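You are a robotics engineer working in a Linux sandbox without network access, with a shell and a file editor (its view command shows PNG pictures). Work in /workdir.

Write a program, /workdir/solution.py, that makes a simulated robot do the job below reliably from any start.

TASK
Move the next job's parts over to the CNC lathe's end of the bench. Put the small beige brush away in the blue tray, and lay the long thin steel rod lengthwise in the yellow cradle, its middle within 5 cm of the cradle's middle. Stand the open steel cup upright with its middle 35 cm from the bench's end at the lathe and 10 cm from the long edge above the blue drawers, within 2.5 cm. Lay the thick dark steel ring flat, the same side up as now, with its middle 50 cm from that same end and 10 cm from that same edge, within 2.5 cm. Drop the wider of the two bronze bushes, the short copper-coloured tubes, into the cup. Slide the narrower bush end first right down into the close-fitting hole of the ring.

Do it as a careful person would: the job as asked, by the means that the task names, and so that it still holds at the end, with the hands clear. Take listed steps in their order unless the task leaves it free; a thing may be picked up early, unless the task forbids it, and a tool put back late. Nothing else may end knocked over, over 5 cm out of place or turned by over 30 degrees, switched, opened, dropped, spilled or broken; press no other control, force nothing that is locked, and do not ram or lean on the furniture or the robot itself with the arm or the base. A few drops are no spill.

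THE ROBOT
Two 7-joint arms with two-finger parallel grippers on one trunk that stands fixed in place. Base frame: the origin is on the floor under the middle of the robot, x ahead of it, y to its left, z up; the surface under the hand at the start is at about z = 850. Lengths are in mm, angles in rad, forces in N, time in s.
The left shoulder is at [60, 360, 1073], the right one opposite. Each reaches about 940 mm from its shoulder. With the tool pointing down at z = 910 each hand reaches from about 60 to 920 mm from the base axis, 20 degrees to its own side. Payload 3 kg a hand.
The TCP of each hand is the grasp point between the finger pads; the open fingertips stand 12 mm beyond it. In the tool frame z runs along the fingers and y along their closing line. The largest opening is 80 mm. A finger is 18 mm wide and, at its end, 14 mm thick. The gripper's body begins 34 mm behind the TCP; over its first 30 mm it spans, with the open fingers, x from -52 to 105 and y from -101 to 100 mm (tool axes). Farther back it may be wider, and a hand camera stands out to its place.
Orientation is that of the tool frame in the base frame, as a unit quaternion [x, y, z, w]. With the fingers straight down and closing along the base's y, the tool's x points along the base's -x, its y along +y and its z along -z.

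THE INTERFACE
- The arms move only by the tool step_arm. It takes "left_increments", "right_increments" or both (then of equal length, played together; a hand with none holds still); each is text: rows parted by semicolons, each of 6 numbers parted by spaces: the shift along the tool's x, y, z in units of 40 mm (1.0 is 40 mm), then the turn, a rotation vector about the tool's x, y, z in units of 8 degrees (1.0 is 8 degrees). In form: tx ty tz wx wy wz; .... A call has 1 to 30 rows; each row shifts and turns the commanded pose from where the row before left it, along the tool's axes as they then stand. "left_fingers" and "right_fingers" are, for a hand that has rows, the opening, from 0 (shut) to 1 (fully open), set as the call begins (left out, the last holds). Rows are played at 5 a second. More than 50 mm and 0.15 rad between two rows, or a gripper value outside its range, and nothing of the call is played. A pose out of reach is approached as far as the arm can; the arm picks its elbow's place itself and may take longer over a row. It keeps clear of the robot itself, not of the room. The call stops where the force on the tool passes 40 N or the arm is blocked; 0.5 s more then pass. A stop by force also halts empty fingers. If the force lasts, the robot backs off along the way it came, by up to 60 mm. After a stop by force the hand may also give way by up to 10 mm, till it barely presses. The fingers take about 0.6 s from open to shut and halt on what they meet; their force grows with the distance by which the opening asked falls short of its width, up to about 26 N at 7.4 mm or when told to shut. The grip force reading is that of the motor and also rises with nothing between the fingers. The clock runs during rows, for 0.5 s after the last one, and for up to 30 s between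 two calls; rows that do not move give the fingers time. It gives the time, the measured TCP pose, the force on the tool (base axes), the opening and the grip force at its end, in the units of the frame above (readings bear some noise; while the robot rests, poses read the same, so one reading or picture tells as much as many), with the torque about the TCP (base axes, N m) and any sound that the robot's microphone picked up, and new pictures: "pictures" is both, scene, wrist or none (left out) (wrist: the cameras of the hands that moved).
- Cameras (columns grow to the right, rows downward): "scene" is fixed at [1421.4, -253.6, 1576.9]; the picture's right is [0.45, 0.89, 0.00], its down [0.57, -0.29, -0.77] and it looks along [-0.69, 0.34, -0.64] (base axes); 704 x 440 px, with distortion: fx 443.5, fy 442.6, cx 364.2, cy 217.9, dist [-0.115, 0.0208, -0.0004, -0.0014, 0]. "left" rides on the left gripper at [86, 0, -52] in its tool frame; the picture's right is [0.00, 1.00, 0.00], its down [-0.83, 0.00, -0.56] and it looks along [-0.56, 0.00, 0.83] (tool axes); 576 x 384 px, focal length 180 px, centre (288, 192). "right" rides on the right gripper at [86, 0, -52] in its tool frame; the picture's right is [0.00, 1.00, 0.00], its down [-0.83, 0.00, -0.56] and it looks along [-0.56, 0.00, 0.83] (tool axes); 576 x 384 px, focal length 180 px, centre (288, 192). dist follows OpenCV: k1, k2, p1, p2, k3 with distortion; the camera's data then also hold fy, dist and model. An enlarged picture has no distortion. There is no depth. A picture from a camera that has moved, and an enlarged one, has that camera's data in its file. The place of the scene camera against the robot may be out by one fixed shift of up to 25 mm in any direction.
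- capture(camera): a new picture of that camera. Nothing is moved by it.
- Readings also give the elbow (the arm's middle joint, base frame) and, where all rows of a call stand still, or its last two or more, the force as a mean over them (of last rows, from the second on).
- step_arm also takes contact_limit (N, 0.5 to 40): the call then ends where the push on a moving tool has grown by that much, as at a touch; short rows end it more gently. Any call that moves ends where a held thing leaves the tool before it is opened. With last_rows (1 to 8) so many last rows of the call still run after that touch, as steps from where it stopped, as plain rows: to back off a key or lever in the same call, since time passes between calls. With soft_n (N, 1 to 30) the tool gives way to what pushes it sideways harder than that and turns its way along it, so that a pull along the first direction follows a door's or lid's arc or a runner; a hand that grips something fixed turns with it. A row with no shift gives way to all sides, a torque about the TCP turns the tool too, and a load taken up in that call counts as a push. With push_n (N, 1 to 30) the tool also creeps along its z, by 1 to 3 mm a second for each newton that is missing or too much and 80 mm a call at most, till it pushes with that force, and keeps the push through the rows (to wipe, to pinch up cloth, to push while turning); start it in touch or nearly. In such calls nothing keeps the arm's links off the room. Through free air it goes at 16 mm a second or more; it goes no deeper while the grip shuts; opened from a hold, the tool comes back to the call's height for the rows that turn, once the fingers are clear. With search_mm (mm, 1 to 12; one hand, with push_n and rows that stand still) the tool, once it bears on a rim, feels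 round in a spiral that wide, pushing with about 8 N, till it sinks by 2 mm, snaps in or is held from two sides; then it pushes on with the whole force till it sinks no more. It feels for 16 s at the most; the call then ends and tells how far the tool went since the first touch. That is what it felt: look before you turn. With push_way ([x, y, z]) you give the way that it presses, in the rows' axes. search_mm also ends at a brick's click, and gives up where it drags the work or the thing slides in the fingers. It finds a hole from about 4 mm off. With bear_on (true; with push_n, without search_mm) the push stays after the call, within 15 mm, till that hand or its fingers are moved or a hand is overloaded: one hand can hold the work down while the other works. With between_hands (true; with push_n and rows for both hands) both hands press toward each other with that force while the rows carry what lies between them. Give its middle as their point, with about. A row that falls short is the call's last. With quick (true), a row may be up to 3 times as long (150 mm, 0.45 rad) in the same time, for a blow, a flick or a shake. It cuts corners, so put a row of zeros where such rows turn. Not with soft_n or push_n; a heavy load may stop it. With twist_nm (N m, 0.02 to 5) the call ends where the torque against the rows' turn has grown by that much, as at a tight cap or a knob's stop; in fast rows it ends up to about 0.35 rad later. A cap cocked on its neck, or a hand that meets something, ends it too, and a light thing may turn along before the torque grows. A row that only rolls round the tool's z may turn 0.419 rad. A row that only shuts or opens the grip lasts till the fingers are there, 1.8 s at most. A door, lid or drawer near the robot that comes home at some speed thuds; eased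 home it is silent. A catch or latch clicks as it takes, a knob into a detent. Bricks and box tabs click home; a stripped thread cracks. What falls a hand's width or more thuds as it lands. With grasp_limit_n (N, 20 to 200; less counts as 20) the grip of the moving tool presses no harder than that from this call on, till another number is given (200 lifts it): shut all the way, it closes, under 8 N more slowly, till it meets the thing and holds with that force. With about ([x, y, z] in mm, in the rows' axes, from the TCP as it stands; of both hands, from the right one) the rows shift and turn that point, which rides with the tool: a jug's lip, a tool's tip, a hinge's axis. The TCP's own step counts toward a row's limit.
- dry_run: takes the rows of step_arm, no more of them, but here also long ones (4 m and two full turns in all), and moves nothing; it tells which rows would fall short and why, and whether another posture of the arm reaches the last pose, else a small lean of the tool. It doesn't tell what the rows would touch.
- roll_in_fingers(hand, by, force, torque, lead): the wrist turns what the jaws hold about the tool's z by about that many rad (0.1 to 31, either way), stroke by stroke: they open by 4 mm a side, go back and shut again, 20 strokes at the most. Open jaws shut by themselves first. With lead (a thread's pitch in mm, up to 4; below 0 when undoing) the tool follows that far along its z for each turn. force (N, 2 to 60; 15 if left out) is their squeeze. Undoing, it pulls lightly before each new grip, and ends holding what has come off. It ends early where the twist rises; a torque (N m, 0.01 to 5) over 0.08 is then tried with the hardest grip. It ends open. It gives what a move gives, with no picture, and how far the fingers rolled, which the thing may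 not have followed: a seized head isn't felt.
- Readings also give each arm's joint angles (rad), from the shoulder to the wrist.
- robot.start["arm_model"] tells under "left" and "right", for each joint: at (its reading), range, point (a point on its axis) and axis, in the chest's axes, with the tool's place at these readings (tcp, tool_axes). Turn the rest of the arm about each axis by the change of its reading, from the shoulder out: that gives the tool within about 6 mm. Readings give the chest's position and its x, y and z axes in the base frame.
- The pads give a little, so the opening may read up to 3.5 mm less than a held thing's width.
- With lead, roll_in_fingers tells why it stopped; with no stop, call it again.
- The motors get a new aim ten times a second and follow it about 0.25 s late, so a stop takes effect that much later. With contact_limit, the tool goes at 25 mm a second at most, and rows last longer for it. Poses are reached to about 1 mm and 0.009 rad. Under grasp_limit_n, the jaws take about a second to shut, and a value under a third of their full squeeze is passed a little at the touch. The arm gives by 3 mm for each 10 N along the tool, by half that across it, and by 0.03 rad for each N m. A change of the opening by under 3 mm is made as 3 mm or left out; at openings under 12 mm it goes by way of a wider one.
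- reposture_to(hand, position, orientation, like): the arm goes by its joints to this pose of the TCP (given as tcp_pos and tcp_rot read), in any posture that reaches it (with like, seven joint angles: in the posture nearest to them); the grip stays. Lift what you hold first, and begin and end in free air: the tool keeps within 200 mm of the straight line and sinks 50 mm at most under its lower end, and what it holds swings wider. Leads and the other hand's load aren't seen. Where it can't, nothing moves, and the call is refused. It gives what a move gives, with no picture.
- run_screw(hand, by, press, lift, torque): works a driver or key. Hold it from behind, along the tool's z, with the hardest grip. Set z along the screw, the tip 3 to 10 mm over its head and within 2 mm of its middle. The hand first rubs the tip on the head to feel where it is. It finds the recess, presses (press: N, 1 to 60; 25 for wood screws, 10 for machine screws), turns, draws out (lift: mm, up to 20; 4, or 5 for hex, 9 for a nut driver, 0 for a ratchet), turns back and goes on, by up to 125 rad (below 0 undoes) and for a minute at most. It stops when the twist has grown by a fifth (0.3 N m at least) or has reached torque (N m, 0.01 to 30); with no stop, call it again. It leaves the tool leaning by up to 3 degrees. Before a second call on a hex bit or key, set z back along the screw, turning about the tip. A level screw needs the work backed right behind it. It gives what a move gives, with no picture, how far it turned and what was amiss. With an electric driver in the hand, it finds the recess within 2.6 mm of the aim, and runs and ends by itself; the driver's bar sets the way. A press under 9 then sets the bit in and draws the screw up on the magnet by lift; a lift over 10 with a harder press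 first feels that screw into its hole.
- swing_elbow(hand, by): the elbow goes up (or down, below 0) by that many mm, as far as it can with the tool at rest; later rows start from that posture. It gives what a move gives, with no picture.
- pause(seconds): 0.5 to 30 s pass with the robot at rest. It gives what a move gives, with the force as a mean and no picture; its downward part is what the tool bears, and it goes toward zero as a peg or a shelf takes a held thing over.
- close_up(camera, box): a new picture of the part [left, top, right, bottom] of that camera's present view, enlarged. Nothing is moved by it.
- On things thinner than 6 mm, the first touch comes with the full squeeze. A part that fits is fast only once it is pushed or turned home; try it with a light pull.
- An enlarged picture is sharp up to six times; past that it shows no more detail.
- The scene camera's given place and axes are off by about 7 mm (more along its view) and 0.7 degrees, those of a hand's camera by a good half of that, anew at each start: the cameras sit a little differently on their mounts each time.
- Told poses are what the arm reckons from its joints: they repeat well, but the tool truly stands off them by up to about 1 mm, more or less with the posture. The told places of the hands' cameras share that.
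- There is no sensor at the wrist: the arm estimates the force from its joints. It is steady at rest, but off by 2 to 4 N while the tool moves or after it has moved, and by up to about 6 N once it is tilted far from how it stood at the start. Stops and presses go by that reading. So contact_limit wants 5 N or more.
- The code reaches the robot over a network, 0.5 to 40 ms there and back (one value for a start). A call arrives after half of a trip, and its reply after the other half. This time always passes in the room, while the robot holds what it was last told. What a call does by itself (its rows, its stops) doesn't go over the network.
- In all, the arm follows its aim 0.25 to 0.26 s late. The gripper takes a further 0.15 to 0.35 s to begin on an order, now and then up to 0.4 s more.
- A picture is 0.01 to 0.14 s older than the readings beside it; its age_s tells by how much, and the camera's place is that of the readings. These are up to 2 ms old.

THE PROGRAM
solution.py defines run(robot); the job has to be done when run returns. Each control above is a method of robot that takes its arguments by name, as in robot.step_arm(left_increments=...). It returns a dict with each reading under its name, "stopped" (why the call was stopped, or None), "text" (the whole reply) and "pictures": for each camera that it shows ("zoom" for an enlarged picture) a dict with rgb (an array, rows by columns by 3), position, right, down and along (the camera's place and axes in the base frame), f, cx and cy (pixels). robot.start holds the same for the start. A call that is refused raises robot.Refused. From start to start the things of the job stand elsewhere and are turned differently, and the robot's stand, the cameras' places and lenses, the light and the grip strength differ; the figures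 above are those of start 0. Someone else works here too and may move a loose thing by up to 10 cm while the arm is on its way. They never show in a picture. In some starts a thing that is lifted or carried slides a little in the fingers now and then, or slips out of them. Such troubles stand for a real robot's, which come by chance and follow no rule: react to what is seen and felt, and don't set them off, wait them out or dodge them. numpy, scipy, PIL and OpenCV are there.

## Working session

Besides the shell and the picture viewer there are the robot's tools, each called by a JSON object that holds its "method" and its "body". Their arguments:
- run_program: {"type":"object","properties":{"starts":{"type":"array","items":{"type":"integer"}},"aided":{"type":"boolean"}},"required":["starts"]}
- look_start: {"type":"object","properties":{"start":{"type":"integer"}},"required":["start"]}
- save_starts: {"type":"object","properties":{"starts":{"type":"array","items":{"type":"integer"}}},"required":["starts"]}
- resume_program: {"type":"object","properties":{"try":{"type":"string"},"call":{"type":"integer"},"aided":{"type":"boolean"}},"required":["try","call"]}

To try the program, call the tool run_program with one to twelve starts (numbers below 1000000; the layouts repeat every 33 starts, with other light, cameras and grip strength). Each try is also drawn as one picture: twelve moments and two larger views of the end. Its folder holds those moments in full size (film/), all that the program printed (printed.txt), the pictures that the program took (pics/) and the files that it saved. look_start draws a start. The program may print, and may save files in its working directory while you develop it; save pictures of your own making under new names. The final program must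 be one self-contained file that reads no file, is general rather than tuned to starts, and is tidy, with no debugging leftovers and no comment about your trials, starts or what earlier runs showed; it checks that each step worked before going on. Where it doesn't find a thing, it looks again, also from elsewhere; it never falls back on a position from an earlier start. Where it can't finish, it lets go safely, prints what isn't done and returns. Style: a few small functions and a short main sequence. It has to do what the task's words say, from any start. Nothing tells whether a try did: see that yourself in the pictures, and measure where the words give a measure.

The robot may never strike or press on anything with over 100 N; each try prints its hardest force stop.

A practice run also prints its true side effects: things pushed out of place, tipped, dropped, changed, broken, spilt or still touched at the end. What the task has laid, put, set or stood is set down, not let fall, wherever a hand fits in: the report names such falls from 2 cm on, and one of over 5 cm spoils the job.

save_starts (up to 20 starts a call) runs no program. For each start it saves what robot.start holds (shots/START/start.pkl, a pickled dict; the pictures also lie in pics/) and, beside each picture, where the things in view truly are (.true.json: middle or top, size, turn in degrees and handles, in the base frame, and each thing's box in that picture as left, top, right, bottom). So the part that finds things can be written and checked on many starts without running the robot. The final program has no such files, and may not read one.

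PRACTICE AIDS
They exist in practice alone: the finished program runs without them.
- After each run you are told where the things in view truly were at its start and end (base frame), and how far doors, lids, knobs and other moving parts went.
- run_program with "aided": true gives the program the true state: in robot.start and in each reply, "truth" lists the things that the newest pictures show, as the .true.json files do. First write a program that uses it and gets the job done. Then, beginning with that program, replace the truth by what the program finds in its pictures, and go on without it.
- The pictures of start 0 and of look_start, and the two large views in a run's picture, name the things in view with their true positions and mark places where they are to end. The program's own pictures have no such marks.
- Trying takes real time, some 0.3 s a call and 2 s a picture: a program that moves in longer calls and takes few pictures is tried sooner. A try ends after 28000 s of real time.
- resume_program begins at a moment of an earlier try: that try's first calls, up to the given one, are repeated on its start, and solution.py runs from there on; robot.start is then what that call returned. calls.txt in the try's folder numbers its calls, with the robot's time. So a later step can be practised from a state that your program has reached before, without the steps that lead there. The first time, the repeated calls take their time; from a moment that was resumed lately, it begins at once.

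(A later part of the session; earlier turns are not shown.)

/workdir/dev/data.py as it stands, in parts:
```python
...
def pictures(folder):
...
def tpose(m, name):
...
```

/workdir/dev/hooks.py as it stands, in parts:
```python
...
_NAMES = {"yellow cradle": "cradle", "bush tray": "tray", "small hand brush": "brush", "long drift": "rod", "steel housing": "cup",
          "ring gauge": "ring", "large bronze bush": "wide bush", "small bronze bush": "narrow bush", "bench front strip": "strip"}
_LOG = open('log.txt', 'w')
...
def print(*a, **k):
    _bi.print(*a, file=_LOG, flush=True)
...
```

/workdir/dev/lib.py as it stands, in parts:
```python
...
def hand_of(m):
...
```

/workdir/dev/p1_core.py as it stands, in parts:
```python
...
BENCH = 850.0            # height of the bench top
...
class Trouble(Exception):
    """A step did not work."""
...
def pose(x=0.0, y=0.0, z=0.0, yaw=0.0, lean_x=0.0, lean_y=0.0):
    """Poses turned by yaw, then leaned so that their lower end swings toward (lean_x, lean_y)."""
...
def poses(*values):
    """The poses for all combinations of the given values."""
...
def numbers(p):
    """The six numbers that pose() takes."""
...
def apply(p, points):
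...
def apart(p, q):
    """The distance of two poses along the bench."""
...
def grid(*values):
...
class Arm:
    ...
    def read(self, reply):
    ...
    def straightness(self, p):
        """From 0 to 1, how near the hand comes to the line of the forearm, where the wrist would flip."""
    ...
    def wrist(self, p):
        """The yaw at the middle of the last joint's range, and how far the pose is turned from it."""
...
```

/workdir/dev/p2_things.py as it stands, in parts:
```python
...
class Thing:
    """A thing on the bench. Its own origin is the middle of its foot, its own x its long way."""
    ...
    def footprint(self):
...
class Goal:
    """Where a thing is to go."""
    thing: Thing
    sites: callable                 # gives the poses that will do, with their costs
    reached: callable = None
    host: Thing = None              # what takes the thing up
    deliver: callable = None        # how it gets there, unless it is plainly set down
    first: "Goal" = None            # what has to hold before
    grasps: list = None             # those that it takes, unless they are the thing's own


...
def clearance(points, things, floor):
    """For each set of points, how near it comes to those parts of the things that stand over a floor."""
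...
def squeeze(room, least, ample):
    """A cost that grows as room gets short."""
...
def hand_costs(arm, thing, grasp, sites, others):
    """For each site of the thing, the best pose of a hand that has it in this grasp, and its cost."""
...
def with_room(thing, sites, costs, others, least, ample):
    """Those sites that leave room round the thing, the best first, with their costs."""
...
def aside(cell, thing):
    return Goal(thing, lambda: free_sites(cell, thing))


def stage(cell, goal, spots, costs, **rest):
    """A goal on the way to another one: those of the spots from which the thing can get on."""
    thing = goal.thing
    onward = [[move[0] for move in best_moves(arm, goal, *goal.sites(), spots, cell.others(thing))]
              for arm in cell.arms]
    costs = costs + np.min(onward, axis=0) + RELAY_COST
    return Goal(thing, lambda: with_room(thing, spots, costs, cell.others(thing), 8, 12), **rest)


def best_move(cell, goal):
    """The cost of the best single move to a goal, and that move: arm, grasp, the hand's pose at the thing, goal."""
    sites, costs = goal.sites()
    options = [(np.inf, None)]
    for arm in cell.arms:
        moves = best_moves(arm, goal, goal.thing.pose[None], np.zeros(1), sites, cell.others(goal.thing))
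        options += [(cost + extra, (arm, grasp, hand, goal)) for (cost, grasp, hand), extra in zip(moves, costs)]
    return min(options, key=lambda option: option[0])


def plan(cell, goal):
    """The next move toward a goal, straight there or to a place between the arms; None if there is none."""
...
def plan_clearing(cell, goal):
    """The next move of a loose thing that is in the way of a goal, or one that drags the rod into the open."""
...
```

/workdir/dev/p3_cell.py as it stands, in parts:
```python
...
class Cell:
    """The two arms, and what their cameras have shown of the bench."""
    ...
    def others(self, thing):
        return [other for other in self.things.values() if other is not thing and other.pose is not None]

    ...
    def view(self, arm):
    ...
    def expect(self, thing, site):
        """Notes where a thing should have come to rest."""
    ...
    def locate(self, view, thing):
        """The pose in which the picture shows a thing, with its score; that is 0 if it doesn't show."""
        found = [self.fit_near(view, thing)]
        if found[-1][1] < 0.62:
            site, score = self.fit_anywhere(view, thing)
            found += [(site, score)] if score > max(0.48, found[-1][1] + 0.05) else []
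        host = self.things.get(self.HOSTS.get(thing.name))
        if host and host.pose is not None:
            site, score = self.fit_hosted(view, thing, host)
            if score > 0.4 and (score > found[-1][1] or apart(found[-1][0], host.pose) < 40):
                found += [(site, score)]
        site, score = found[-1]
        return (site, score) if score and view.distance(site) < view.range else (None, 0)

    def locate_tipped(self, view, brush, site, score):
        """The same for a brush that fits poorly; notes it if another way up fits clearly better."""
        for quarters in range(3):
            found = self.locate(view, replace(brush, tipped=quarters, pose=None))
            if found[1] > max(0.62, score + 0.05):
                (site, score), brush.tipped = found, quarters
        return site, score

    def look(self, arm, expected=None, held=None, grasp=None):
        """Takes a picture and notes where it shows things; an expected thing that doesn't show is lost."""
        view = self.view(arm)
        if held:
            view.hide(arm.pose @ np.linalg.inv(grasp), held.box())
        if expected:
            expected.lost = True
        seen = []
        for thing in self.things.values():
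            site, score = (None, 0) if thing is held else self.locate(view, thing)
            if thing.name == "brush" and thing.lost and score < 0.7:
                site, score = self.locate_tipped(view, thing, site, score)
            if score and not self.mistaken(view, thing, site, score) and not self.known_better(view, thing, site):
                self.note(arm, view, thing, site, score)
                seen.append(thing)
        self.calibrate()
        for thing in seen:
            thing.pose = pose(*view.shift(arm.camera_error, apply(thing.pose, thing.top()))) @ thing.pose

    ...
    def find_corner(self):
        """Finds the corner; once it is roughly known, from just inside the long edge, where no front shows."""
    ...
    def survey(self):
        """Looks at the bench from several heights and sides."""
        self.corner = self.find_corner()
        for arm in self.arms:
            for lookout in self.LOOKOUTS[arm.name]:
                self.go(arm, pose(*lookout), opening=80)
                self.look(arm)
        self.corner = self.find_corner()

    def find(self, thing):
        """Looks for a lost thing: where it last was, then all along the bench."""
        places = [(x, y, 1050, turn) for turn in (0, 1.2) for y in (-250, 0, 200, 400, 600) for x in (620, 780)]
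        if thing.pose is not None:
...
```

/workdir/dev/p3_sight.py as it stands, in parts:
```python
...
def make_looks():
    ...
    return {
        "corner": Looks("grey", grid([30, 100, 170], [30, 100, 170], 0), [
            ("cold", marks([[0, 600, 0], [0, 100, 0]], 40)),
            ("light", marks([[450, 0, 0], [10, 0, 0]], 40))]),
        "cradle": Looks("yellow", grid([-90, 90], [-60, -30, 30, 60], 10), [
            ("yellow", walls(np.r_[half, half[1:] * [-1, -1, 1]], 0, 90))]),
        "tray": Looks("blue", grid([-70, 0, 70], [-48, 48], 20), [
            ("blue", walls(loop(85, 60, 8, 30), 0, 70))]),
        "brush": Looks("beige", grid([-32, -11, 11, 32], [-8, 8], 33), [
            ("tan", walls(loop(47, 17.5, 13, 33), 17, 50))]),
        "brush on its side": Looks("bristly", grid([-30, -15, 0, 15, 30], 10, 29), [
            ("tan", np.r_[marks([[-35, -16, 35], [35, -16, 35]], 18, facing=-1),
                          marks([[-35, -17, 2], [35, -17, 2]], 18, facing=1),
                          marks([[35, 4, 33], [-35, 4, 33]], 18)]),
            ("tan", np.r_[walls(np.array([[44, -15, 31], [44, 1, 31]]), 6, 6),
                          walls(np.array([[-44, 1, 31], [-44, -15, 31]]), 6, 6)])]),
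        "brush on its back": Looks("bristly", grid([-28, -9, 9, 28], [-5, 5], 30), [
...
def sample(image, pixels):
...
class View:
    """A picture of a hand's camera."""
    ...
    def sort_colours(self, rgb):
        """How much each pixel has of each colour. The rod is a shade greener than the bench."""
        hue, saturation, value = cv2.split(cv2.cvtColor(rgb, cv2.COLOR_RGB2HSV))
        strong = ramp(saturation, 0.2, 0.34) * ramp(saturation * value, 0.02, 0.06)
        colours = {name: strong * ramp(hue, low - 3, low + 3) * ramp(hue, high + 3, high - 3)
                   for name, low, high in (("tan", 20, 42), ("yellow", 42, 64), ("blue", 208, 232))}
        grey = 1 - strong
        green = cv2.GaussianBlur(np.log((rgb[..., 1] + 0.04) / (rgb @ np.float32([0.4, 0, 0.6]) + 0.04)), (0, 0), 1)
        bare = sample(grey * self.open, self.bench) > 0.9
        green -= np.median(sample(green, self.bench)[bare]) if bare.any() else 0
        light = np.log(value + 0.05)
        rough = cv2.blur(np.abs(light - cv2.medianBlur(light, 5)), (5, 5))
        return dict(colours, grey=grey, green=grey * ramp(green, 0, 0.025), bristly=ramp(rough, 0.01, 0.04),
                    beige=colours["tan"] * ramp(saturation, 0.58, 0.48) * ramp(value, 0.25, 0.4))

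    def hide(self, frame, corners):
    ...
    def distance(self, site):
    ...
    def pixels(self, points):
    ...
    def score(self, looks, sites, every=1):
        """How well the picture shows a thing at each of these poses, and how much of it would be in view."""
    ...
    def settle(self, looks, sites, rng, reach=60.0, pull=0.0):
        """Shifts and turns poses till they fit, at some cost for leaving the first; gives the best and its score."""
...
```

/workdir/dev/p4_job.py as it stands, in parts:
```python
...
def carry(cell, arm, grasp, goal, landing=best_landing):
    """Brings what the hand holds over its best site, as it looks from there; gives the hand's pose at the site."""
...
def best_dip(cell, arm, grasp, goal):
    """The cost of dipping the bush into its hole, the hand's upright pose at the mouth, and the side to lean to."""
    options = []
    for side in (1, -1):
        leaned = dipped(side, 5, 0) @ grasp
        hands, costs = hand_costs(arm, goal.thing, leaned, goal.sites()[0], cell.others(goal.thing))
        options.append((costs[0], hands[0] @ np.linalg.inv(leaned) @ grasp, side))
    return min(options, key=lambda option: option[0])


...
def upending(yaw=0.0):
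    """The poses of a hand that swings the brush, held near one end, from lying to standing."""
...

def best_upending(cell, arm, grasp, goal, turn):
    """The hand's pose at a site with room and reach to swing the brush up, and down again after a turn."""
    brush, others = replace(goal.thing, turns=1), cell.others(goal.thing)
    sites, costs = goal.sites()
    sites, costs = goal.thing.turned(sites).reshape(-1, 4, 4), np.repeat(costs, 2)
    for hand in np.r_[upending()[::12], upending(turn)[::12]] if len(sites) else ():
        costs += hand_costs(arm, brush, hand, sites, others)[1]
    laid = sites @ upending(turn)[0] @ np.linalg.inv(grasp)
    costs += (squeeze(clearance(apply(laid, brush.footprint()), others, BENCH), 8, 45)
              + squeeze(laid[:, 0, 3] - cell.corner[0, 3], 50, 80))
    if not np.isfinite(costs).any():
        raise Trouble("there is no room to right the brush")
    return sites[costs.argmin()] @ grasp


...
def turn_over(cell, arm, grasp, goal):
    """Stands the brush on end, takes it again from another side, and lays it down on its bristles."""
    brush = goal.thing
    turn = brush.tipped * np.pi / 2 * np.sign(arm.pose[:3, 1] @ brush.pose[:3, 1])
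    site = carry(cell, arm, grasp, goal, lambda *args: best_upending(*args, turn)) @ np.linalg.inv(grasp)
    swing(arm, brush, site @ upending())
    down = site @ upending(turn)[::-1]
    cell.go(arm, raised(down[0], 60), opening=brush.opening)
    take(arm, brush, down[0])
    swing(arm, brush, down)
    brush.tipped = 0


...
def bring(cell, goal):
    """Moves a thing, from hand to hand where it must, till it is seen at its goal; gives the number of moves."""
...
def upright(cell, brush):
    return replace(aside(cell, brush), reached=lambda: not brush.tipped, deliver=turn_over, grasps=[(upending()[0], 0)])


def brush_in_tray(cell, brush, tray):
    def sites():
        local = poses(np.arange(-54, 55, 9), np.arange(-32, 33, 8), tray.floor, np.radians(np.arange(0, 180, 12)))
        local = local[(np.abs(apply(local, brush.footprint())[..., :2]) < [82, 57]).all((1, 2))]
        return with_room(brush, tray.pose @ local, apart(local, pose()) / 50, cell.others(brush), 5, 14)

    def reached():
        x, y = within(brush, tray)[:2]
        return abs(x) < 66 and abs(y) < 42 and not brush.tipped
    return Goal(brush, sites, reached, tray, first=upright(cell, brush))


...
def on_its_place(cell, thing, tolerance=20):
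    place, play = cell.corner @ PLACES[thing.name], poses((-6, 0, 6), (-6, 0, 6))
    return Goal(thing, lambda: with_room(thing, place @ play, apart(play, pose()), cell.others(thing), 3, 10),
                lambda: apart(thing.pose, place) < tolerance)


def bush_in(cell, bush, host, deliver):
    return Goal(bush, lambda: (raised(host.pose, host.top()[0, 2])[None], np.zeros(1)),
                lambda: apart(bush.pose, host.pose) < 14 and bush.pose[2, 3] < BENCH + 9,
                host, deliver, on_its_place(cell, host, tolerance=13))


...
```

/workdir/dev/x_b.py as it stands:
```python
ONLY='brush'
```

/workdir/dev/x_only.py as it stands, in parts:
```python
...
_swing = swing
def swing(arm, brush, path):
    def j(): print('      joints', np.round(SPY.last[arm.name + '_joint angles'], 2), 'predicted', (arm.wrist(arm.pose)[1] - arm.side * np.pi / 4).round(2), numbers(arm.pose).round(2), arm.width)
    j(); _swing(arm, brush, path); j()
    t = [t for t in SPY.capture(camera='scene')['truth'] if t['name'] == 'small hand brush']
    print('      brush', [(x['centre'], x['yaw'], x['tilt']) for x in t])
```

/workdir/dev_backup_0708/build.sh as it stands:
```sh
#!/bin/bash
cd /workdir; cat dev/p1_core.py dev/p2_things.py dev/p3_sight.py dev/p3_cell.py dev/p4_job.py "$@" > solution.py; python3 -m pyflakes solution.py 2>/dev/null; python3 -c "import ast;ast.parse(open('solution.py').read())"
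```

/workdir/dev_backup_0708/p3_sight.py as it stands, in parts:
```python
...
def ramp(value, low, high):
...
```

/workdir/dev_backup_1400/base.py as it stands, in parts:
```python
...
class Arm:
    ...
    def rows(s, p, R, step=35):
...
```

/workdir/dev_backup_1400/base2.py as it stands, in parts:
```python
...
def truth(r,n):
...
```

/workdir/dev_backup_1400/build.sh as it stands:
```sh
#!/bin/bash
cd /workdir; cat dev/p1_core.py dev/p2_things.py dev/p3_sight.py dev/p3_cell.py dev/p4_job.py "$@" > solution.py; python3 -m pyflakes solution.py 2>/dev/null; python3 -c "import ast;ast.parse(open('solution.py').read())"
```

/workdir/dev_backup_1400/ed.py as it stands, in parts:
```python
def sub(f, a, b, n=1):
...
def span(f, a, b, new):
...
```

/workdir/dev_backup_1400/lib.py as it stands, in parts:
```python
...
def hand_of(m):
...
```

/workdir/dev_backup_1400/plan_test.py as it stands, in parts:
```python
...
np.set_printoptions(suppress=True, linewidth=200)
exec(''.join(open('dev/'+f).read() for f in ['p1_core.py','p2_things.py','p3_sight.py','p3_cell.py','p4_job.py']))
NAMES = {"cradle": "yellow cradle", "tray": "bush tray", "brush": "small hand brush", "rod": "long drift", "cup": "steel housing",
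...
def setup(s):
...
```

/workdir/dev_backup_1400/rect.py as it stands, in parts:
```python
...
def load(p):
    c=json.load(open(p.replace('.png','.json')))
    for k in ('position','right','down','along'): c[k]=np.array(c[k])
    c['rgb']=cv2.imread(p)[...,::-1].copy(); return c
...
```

View /workdir/dev/m1.png

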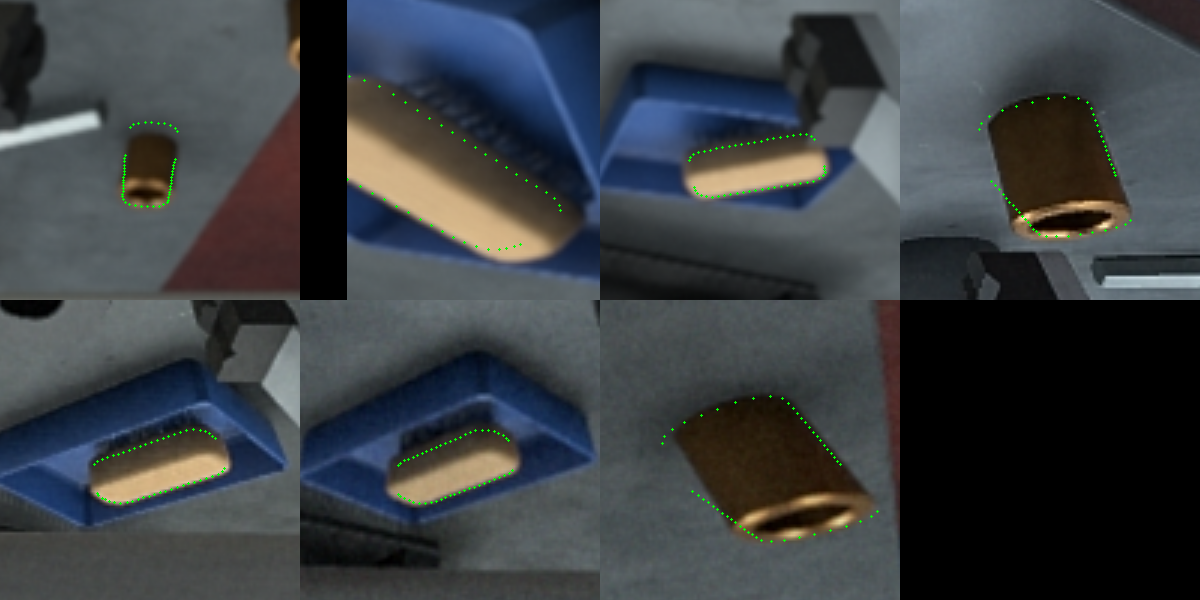

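```bash
cd /workdir; export OMP_NUM_THREADS=1 OPENBLAS_NUM_THREADS=1; cat > /tmp/t.py <<'EOF'
import sys; sys.path.insert(0,'dev')
from lib import *
looks=make_looks(); rows=[]
for d,ks in (('027_start178',(21,78,84,108)),('027_start181',(13,39)),('027_start184',(16,)),('027_start179',(14,))):
    for k,(f,c,m) in enumerate(pictures('runs/'+d)):
        if k not in ks: continue
        hand,w=hand_of(m); v=View(c,hand,w,np.zeros(6),[]); T=pose(*tpose(m,'brush'))
        u=(v.pixels(apply(np.linalg.inv(v.camera),(T@pose(z=25))[None,:3,3]))[0]).astype(int)
        L=[c['rgb'][...,::-1]]+[np.dstack([(v.colours[n]*255).astype(np.uint8)]*3) for n in ('tan','beige','bristly')]
        rows.append(np.vstack([cv2.resize(np.pad(i,((60,60),(60,60),(0,0)))[u[1]+10:u[1]+110,u[0]+10:u[0]+110],(190,190)) for i in L]))
cv2.imwrite('dev/m1.png',np.hstack(rows))
EOF
python3 /tmp/t.py
```

```text
(no output)
```

View /workdir/dev/m1.png

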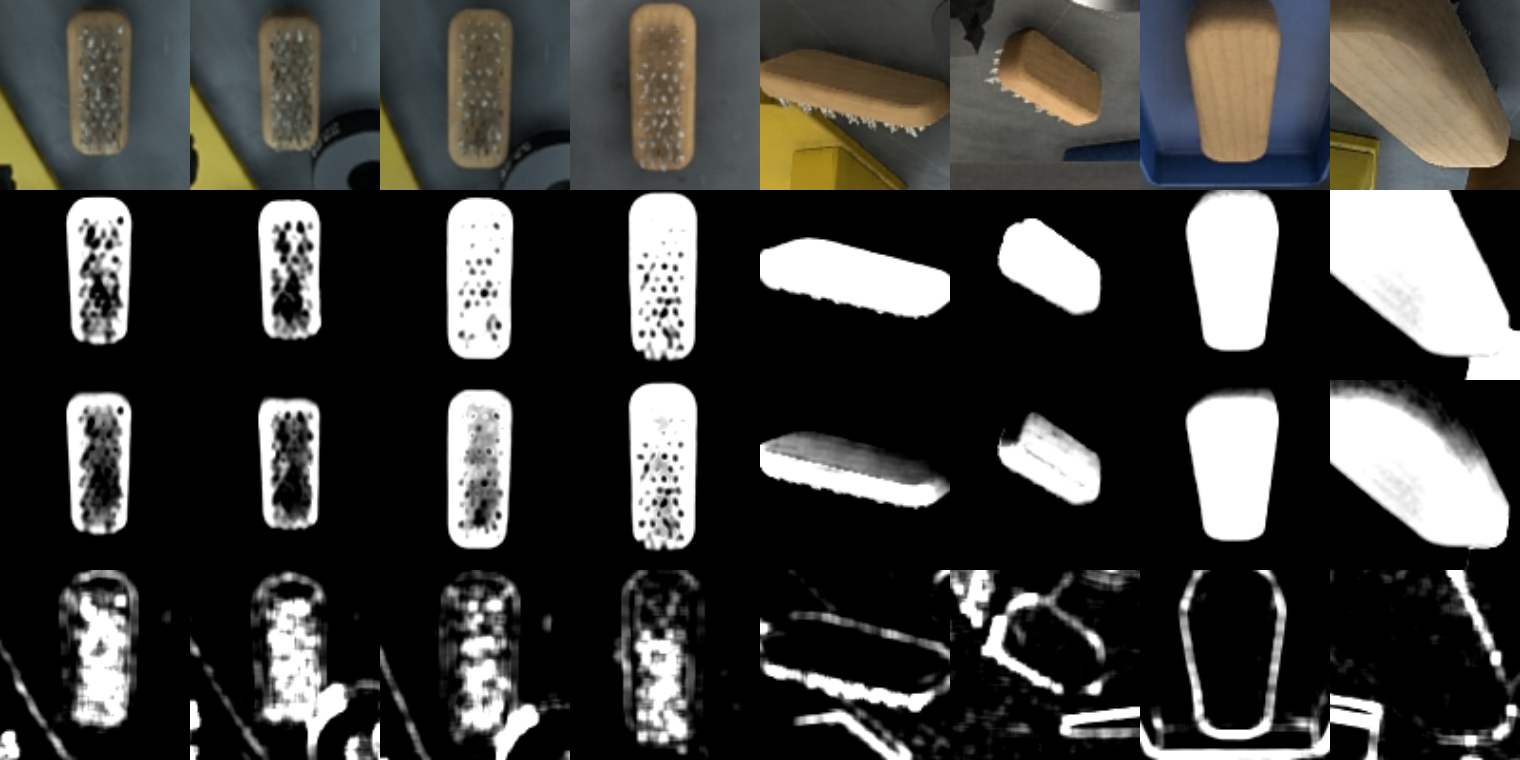

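```bash
cd /workdir; export OMP_NUM_THREADS=1 OPENBLAS_NUM_THREADS=1; cat > /tmp/t.py <<'EOF'
import sys; sys.path.insert(0,'dev')
from lib import *
looks=make_looks(); R=[]; rng=np.random.default_rng(0)
for d in sorted(glob.glob('runs/027_start*'))+sorted(glob.glob('runs/025_start*'))+['runs/032_start181','runs/034_start178']:
    tints={'left':[],'right':[]}
    for k,(f,c,m) in enumerate(pictures(d)):
        t=m['truth']['brush']
        if 'brush' not in m['seen'] or 30<t['tilt']<150 or (k>18 and k%4): continue
        hand,w=hand_of(m)
        if w<39: continue
        v=View(c,hand,w,np.zeros(6),tints[m['cam']]); T=pose(*tpose(m,'brush')); T[2,3]=t['centre'][2]-17
        if v.distance(T)>v.range: continue
        lk=looks['brush on its back' if t['tilt']>90 else 'brush']
        if v.score(lk,T[None])[1][0]<0.7: continue
        s,sc=v.settle(lk,T[None],rng,15)
        if sc<0.45: continue
        sp=v.pixels(apply(np.linalg.inv(v.camera)@s[None],grid([-30,-18,-6,6,18,30],[-3,3],33)))
        R.append((t['tilt']>90,v.distance(T),sc,sample(v.colours['bristly'],sp).mean(),(v.camera[2,3]-880)/v.distance(T)))
R=np.array(R); np.save('/tmp/R.npy',R)
for b in (0,1):
    for lo,hi in ((0,150),(150,220),(220,300),(300,400),(400,530)):
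        r=R[(R[:,0]==b)&(R[:,1]>lo)&(R[:,1]<=hi)]
        if len(r): print(b,lo,hi,len(r),'rough',np.percentile(r[:,3],[0,10,50,90,100]).round(2),'score',np.percentile(r[:,2],[0,10,50]).round(2))
EOF
time python3 /tmp/t.py
```

```text
0 0 150 18 rough [0. 0. 0. 0. 0.] score [0.45 0.53 0.78]
0 150 220 109 rough [0.   0.   0.   0.   0.01] score [0.47 0.56 0.76]
0 220 300 3 rough [0. 0. 0. 0. 0.] score [0.47 0.48 0.51]
0 300 400 52 rough [0. 0. 0. 0. 0.] score [0.48 0.6  0.82]
0 400 530 39 rough [0.   0.   0.   0.   0.04] score [0.57 0.63 0.82]
1 0 150 1 rough [0.84 0.84 0.84 0.84 0.84] score [0.78 0.78 0.78]
1 150 220 20 rough [0.59 0.65 0.87 0.99 1.  ] score [0.59 0.7  0.77]
1 220 300 16 rough [0.44 0.53 0.83 0.95 0.97] score [0.55 0.63 0.8 ]
1 300 400 1 rough [0.99 0.99 0.99 0.99 0.99] score [0.62 0.62 0.62]
1 400 530 2 rough [0.8  0.81 0.88 0.95 0.97] score [0.52 0.52 0.53]
real	0m43.576s
user	0m39.696s
sys	0m0.890s
```

```bash
cd /workdir; export OMP_NUM_THREADS=1 OPENBLAS_NUM_THREADS=1; cat > /tmp/e.py <<'EOF'
import sys; sys.path.insert(0,'/workdir/dev')
from ed import *
sub('p3_sight.py','grid([-32, -11, 11, 32], [-8, 8], 33)','grid([-32, -11, 11, 32], [-5, 5], 33)')
sub('p3_sight.py','''        return dict(colours, grey=grey, green=grey * ramp(green, 0, 0.025), bristly=ramp(rough, 0.01, 0.04),
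                    beige=colours["tan"] * ramp(saturation, 0.58, 0.48) * ramp(value, 0.25, 0.4))
''','''        beige = colours["tan"] * ramp(saturation, 0.58, 0.48) * ramp(value, 0.25, 0.4) * ramp(rough, 0.02, 0.01)
        return dict(colours, grey=grey, green=grey * ramp(green, 0, 0.025), beige=beige, bristly=ramp(rough, 0.01, 0.04))
''')
sub('p3_cell.py','''        return (site, score) if score and view.distance(site) < view.range else (None, 0)
''','''        return (site, score) if score and view.distance(site) < view.range * (0.55 if thing.tipped else 1) else (None, 0)
''')
sub('p3_cell.py','''"""The same for a brush that fits poorly; notes it if another way up fits clearly better."""''','''"""The same for a brush that may have tipped over; notes it if another way up fits clearly better."""''')
sub('p3_cell.py','''if thing.name == "brush" and thing.lost and score < 0.7:''','''if thing is expected and thing.name == "brush":''')
sub('p3_cell.py','''opening=80)
            self.look(arm)
        if thing.lost:''','''opening=80)
            self.look(arm, thing)
        if thing.lost:''')
sub('p3_cell.py','''                self.look(arm)
        self.corner = self.find_corner()
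''','''                self.look(arm)
        self.corner = self.find_corner()
        for thing in self.things.values():
            with suppress(Trouble):
                self.find(thing)
''')
sub('p3_cell.py','if other is not thing and other.pose','if other.name != thing.name and other.pose')
# sites per arm
sub('p2_things.py','# gives the poses that will do, with their costs','# gives for an arm the poses that will do, with their costs')
sub('p2_things.py','Goal(thing, lambda: free_sites','Goal(thing, lambda arm: free_sites')
sub('p2_things.py','*goal.sites(), spots','*goal.sites(arm), spots')
sub('p2_things.py','Goal(thing, lambda: with_room','Goal(thing, lambda arm: with_room')
sub('p2_things.py','''    sites, costs = goal.sites()
    options = [(np.inf, None)]
    for arm in cell.arms:
''','''    options = [(np.inf, None)]
    for arm in cell.arms:
        sites, costs = goal.sites(arm)
''')
sub('p2_things.py','sites, costs = goal.sites()\n    if len','sites, costs = goal.sites(arm)\n    if len')
sub('p4_job.py','goal.sites()[0]','goal.sites(arm)[0]')
sub('p4_job.py','    def sites():','    def sites(arm):',2)
sub('p4_job.py','Goal(thing, lambda: with_room','Goal(thing, lambda arm: with_room')
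sub('p4_job.py','Goal(bush, lambda: (raised','Goal(bush, lambda arm: (raised')
span('p4_job.py','def best_upending','def swing(','''def upending_sites(cell, arm, brush, turn):
    """Sites with room and reach to swing the brush up, and down again after a turn; the best first."""
    others, yaws = cell.others(brush), np.radians(np.arange(0, 360, 15))
    sites = cell.corner @ poses(np.arange(110, 330, 30), np.arange(420, 1100, 30), 0, yaws)
    laid = sites @ upending(turn)[0] @ np.linalg.inv(upending()[0])
    costs = apart(sites, brush.pose) / 100 + squeeze(clearance(apply(laid, brush.footprint()), others, BENCH), 8, 45)
    for hand in np.r_[upending()[[0, -1]], upending(turn)[[0, -1]]]:
        costs += hand_costs(arm, replace(brush, turns=1), hand, sites, others)[1]
    sites, costs = with_room(brush, sites, costs, others, 8, 45)
    return sites[:20], costs[:20]


''')
span('p4_job.py','''    site = carry(cell, arm, grasp, goal, lambda *args: best_upending''','''    swing(arm, brush, site @ upending())''','''
    def landing(*_):
        for site in upending_sites(cell, arm, brush, turn)[0]:
            return site @ grasp
        raise Trouble("there is no room to right the brush")
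    site = carry(cell, arm, grasp, goal, landing) @ np.linalg.inv(grasp)
''')
span('p4_job.py','    return replace(aside(cell, brush), reached','def brush_in_tray','''    return Goal(brush, lambda arm: upending_sites(cell, arm, brush, brush.tipped * np.pi / 2),
                lambda: not brush.tipped, deliver=turn_over, grasps=[(upending()[0], 0)])


''')
EOF
python3 /tmp/e.py; dev/build.sh dev/hooks.py dev/x_b.py dev/x_only.py
cat > dev/fuzz_tip.py <<'EOF'
import sys; sys.argv, S = sys.argv[:1], sys.argv[1:]
exec(open('dev/plan_test.py').read().split("if __name__")[0])
_shift=shift
def shift(cell, arm, grasp, hand, goal):
    th=goal.thing
    if goal.deliver is turn_over:
        turn=th.tipped*np.pi/2*np.sign(hand[:3,1]@th.pose[:3,1]); s,c=upending_sites(cell,arm,th,turn)
        if not len(s): out.append('NOROOM'); return
        H=s[0]@np.r_[upending()[[0,-1]],upending(turn)[[-1,0]]]
        out.append('turn %s c%.0f d%.0f st%.1f j%.1f'%(arm.name[0],c[0],apart(s[0],th.pose),arm.straightness(np.r_[H,[hand]]).max(),np.abs(arm.wrist(H)[1]).max()))
        cell.expect(th,H[-1]@np.linalg.inv(grasp)); th.tipped=0
    else: _shift(cell,arm,grasp,hand,goal); out[-1]=out[-1][:5]
for seed in range(int(S[0]), int(S[1])):
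    rng=np.random.default_rng(seed); cell=setup(seed%20); out=[]; b=cell.things['brush']; tray=cell.things['tray']
    while True:
        P=cell.corner@pose(rng.uniform(50,330),rng.uniform(380,1000),0,rng.uniform(0,6.3))
        if seed%5==0: P=tray.pose@pose(rng.uniform(-30,30),rng.uniform(-30,30),0,rng.uniform(0,6.3))
        cell.expect(b,P)
        if clearance(apply(b.pose[None],b.footprint()),cell.others(b),b.pose[2,3])[0]>6: break
    b.tipped=1+seed%2; t=time.time()
    try: bring(cell,brush_in_tray(cell,b,tray)); tr=''
    except Trouble as e: tr=(e,numbers(P).round(1))
    print(seed,1+seed%2,'|'.join(out),tr,'%.0fs'%(time.time()-t),flush=True)
EOF
time python3 dev/fuzz_tip.py 0 40
```

```text
0 1  (Trouble('no hand can bring the brush to its place'), array([918.3, 228. , 850. ,   2.2,  -0. ,  -0. ])) 5s
1 2 turn l c15 d201 st0.5 j2.6|bru l  2s
2 1 bru r|turn l c23 d430 st0.7 j2.1|bru l  4s
3 2 bru r|turn l c10 d382 st0.3 j2.4|bru l  3s
4 1 bru l|turn l c23 d361 st0.7 j2.1|bru l  3s
5 2 bru l|turn l c19 d78 st0.5 j2.4|bru l  3s
6 1 bru l|turn l c34 d392 st1.0 j2.3|bru l  4s
7 2 turn l c6 d34 st0.3 j2.4|bru l  1s
8 1 bru l|turn l c24 d480 st0.7 j2.1|bru l  4s
9 2 bru l|turn l c9 d399 st0.1 j2.5|bru l  3s
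10 1  (Trouble('no hand can bring the brush to its place'), array([948.7, 233.5, 850. ,  -1.9,  -0. ,  -0. ])) 6s
11 2 bru r|turn l c12 d41 st0.3 j2.4|bru l  4s
12 1 bru l|turn l c25 d360 st1.0 j1.6|bru l  4s
13 2 turn l c6 d101 st0.2 j2.5|bru l  1s
14 1 bru l|turn l c27 d451 st0.7 j2.0|bru l  3s
15 2 bru l|turn l c13 d414 st0.4 j2.5|bru l  4s
16 1 bru r|turn l c28 d81 st1.0 j1.7|bru l  4s
17 2 turn l c10 d533 st0.1 j2.5|bru l  2s
18 1 bru l|turn l c28 d362 st1.0 j2.2|bru l  3s
19 2 turn l c8 d37 st0.3 j2.4|bru l  1s
20 1 bru l|NOROOM|NOROOM|NOROOM|NOROOM|NOROOM|NOROOM|NOROOM|NOROOM|NOROOM|NOROOM|NOROOM|NOROOM|NOROOM (Trouble('the brush does not get to its place'), array([952.6, 222.3, 850. ,   2.7,  -0. ,  -0. ])) 19s
21 2 bru r|turn l c16 d291 st0.0 j2.6|bru l  3s
22 1 bru l|turn l c25 d424 st1.0 j1.4|bru l  4s
23 2 turn l c9 d331 st0.3 j2.4|bru l  2s
24 1 rin l|bru l|turn l c24 d469 st0.7 j2.1|bru l  8s
25 2 bru l|turn l c19 d108 st0.5 j2.4|bru l  4s
26 1  (Trouble('no hand can bring the brush to its place'), array([841.5, 152.3, 850. ,   1.3,  -0. ,  -0. ])) 8s
27 2 turn l c6 d110 st0.1 j2.5|bru l  1s
28 1 bru l|turn l c24 d480 st0.7 j2.1|bru l  4s
29 2 bru r|turn l c9 d399 st0.1 j2.5|bru l  3s
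30 1 bru l|turn l c30 d262 st1.0 j1.5|bru l  3s
31 2 bru r|turn l c12 d41 st0.3 j2.4|bru l  5s
32 1 bru l|turn l c25 d360 st1.0 j1.6|bru l  4s
33 2 bru l|turn l c7 d36 st0.4 j2.4|bru l  2s
34 1 bru l|turn l c27 d451 st0.7 j2.0|bru l  4s
35 2  (Trouble('no hand can bring the brush to its place'), array([853.5, 180.6, 850. ,   2.8,  -0. ,  -0. ])) 7s
36 1 cup r|bru r|turn l c29 d428 st0.8 j1.9|bru l  9s
37 2 turn r c15 d215 st0.4 j2.5|bru l  2s
38 1 bru l|turn l c28 d365 st1.0 j2.2|bru l  3s
39 2 bru l|turn l c10 d158 st0.3 j2.4|bru l  3s
real	2m43.683s
user	2m40.775s
sys	0m2.487s
```

```bash
cd /workdir; cat dev/rect.py | head -30; python3 - <<'EOF'
import json,cv2,numpy as np
out=[]
for s in (0,3,6,10):
    c=json.load(open(f'shots/{s}/pics/000_scene.json')); im=cv2.imread(f'shots/{s}/pics/000_scene.png')
    T={t['name']:t for cam in ['scene','left','right'] for t in json.load(open(f'shots/{s}/pics/000_{cam}.true.json'))['things']}
    p=np.array(T['bench front strip']['top'])-[123,700,0]
    X,Y=np.meshgrid(np.arange(-50,750,2.),np.arange(-50,1600,2.),indexing='ij')
    P=np.stack([X,Y,0*X],-1).reshape(-1,3)+p
    q=(P-c['position'])@np.array([c['right'],c['down'],c['along']]).T
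    px,_=cv2.projectPoints(q,np.zeros(3),np.zeros(3),np.array([[c['f'],0,c['cx']],[0,c.get('fy',c['f']),c['cy']],[0,0,1]]),np.array(c.get('dist',[0]*5),float))
    r=cv2.remap(im,px.reshape(X.shape+(2,)).astype(np.float32),None,cv2.INTER_LINEAR)
    for y in range(0,1600,200): cv2.line(r,((y+50)//2,0),((y+50)//2,400),(0,255,0),1); cv2.putText(r,str(y),((y+50)//2,12),0,.4,(0,255,255))
    for x in range(0,700,200): cv2.line(r,(0,(x+50)//2),(825,(x+50)//2),(0,255,0),1)
    out.append(r)
cv2.imwrite('dev/m1.png',np.vstack([np.hstack(out[:2]),np.hstack(out[2:])]))
EOF
```

```text
import json,sys; sys.path.insert(0,'dev')
from base2 import *
def load(p):
    c=json.load(open(p.replace('.png','.json')))
    for k in ('position','right','down','along'): c[k]=np.array(c[k])
    c['rgb']=cv2.imread(p)[...,::-1].copy(); return c
def rect(c,x,y,z,s,W,H,st,gamma=0.7):
    u,v=np.meshgrid(np.arange(W),np.arange(H))
    P=np.stack([x+(v-H/2)/s,y+(u-W/2)/s,z+0.*u],-1)
    uv=project(c,P).astype(np.float32)
    im=cv2.remap(c['rgb'],uv[...,0],uv[...,1],cv2.INTER_CUBIC)[...,::-1].copy()
    im=(255*(im/255.)**gamma).astype(np.uint8); o=im.copy()
    for g in range(-200,201,st):
        a=int(W/2+g*s); b=int(H/2+g*s)
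        cv2.line(o,(a,0),(a,H),(0,255,0),1); cv2.line(o,(0,b),(W,b),(0,255,0),1)
    im=cv2.addWeighted(im,.8,o,.2,0)
    for g in range(-200,201,st):
        cv2.putText(im,str(g),(int(W/2+g*s),12),0,.35,(0,255,255)); cv2.putText(im,str(g),(0,int(H/2+g*s)),0,.35,(0,255,255))
    return im
if __name__=='__main__':
    P='runs/002_start0/pics/'
    a=rect(load(P+'003_zoom.png'),840,-150,860,2,720,440,20)
    b=rect(load(P+'003_zoom.png'),840,-150,912,2,720,440,20)
    c=rect(load(P+'012_zoom.png'),750,90,875,4.5,480,440,10)
    d=rect(load(P+'013_zoom.png'),707,175,885,8,480,440,5)
    e=rect(load(P+'016_zoom.png'),657,221,910,4.5,480,440,10)
    cv2.imwrite('dev/m1.png',np.vstack([np.hstack([a,b]),np.hstack([c,d,e])]))
```

View /workdir/dev/m1.png

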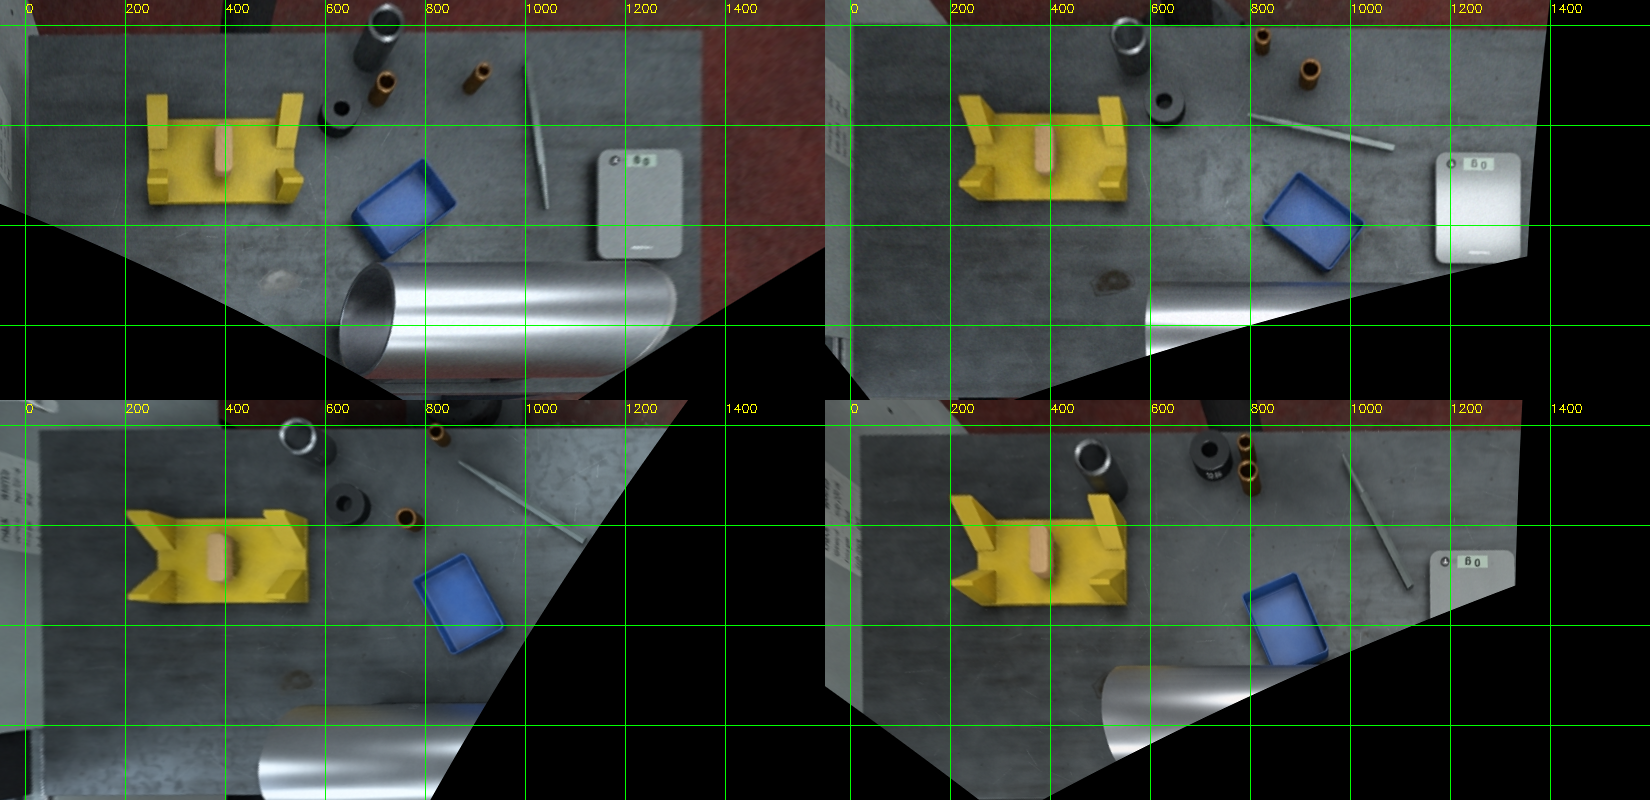

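```bash
cd /workdir; export OMP_NUM_THREADS=1 OPENBLAS_NUM_THREADS=1; cat > /tmp/e.py <<'EOF'
import sys; sys.path.insert(0,'/workdir/dev')
from ed import *
sub('p4_job.py','poses(np.arange(110, 330, 30), np.arange(420, 1100, 30), 0, yaws)','poses(np.arange(75, 330, 25), np.arange(320, 1075, 25), 0, yaws) @ pose(-26)')
sub('p3_sight.py','''        return dict(colours, grey=grey, green=grey * ramp(green, 0, 0.025), beige=beige, bristly=ramp(rough, 0.01, 0.04))
''','''        return dict(colours, grey=grey, green=grey * ramp(green, 0, 0.025), beige=beige,
                    bristly=ramp(rough, 0.01, 0.04))
''')
EOF
python3 /tmp/e.py; dev/build.sh dev/hooks.py dev/x_b.py dev/x_only.py; time python3 dev/fuzz_tip.py 0 40 | grep -v "^[0-9]* 2 .*bru l  "
```

```text
0 1  (Trouble('no hand can bring the brush to its place'), array([918.3, 228. , 850. ,   2.2,  -0. ,  -0. ])) 10s
2 1 bru r|turn r c24 d280 st1.0 j1.3|bru l  7s
4 1 bru l|turn l c24 d344 st1.0 j1.3|bru l  6s
6 1 turn r c21 d35 st1.0 j1.3|bru l  3s
8 1 bru l|turn l c25 d448 st0.8 j2.1|bru l  6s
10 1  (Trouble('no hand can bring the brush to its place'), array([948.7, 233.5, 850. ,  -1.9,  -0. ,  -0. ])) 11s
12 1 bru l|turn r c25 d326 st1.0 j1.3|bru l  6s
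14 1 bru l|turn l c26 d486 st0.8 j1.9|bru l  6s
16 1 bru r|turn r c24 d303 st1.0 j1.4|bru l  6s
18 1 bru l|turn r c25 d341 st1.0 j1.5|bru l  5s
20 1 bru l|turn r c23 d213 st1.0 j2.2|bru l  5s
22 1 bru l|turn l c25 d435 st1.0 j1.4|bru l  6s
24 1 rin l|bru l|turn l c26 d455 st1.0 j1.3|bru l  14s
26 1  (Trouble('no hand can bring the brush to its place'), array([841.5, 152.3, 850. ,   1.3,  -0. ,  -0. ])) 12s
28 1 turn r c21 d28 st1.0 j1.4|bru l  3s
30 1 bru l|turn r c25 d366 st1.0 j1.4|bru l  6s
32 1 turn r c27 d516 st1.0 j1.3|bru l  3s
34 1 turn r c26 d398 st1.0 j1.3|bru r|bru l  4s
35 2  (Trouble('no hand can bring the brush to its place'), array([853.5, 180.6, 850. ,   2.8,  -0. ,  -0. ])) 11s
36 1 cup r|turn r c21 d57 st0.7 j2.0|bru l  10s
38 1 bru l|turn r c25 d341 st1.0 j1.5|bru l  5s
real	3m46.823s
user	3m42.698s
sys	0m3.293s
```

```bash
cd /workdir; cat > dev/x_tip.py <<'EOF'

_work_only = work
def work(cell):
    brush = cell.things['brush']
    kept = Cell.locate_tipped, Thing.stance
    Cell.locate_tipped, Thing.stance = (lambda s, v, b, site, score: (site, score)), (lambda s: s.name)
    brush.tipped = 1 if int(abs(brush.pose[0, 3] * 100)) % 4 else 2
    print('!! tipping', brush.tipped)
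    goal = upright(cell, brush)
    for _ in range(6):
        if not brush.tipped: break
        cell.find(brush)
        shift(cell, *(plan(cell, goal) or plan_clearing(cell, goal)))
    Cell.locate_tipped, Thing.stance = kept
    brush.lost = True
    print('!! tipped', SPY.truth['brush']['tilt'])
    return _work_only(cell)
EOF
dev/build.sh dev/hooks.py dev/x_b.py dev/x_only.py dev/x_tip.py
```

```text
(no output)
```

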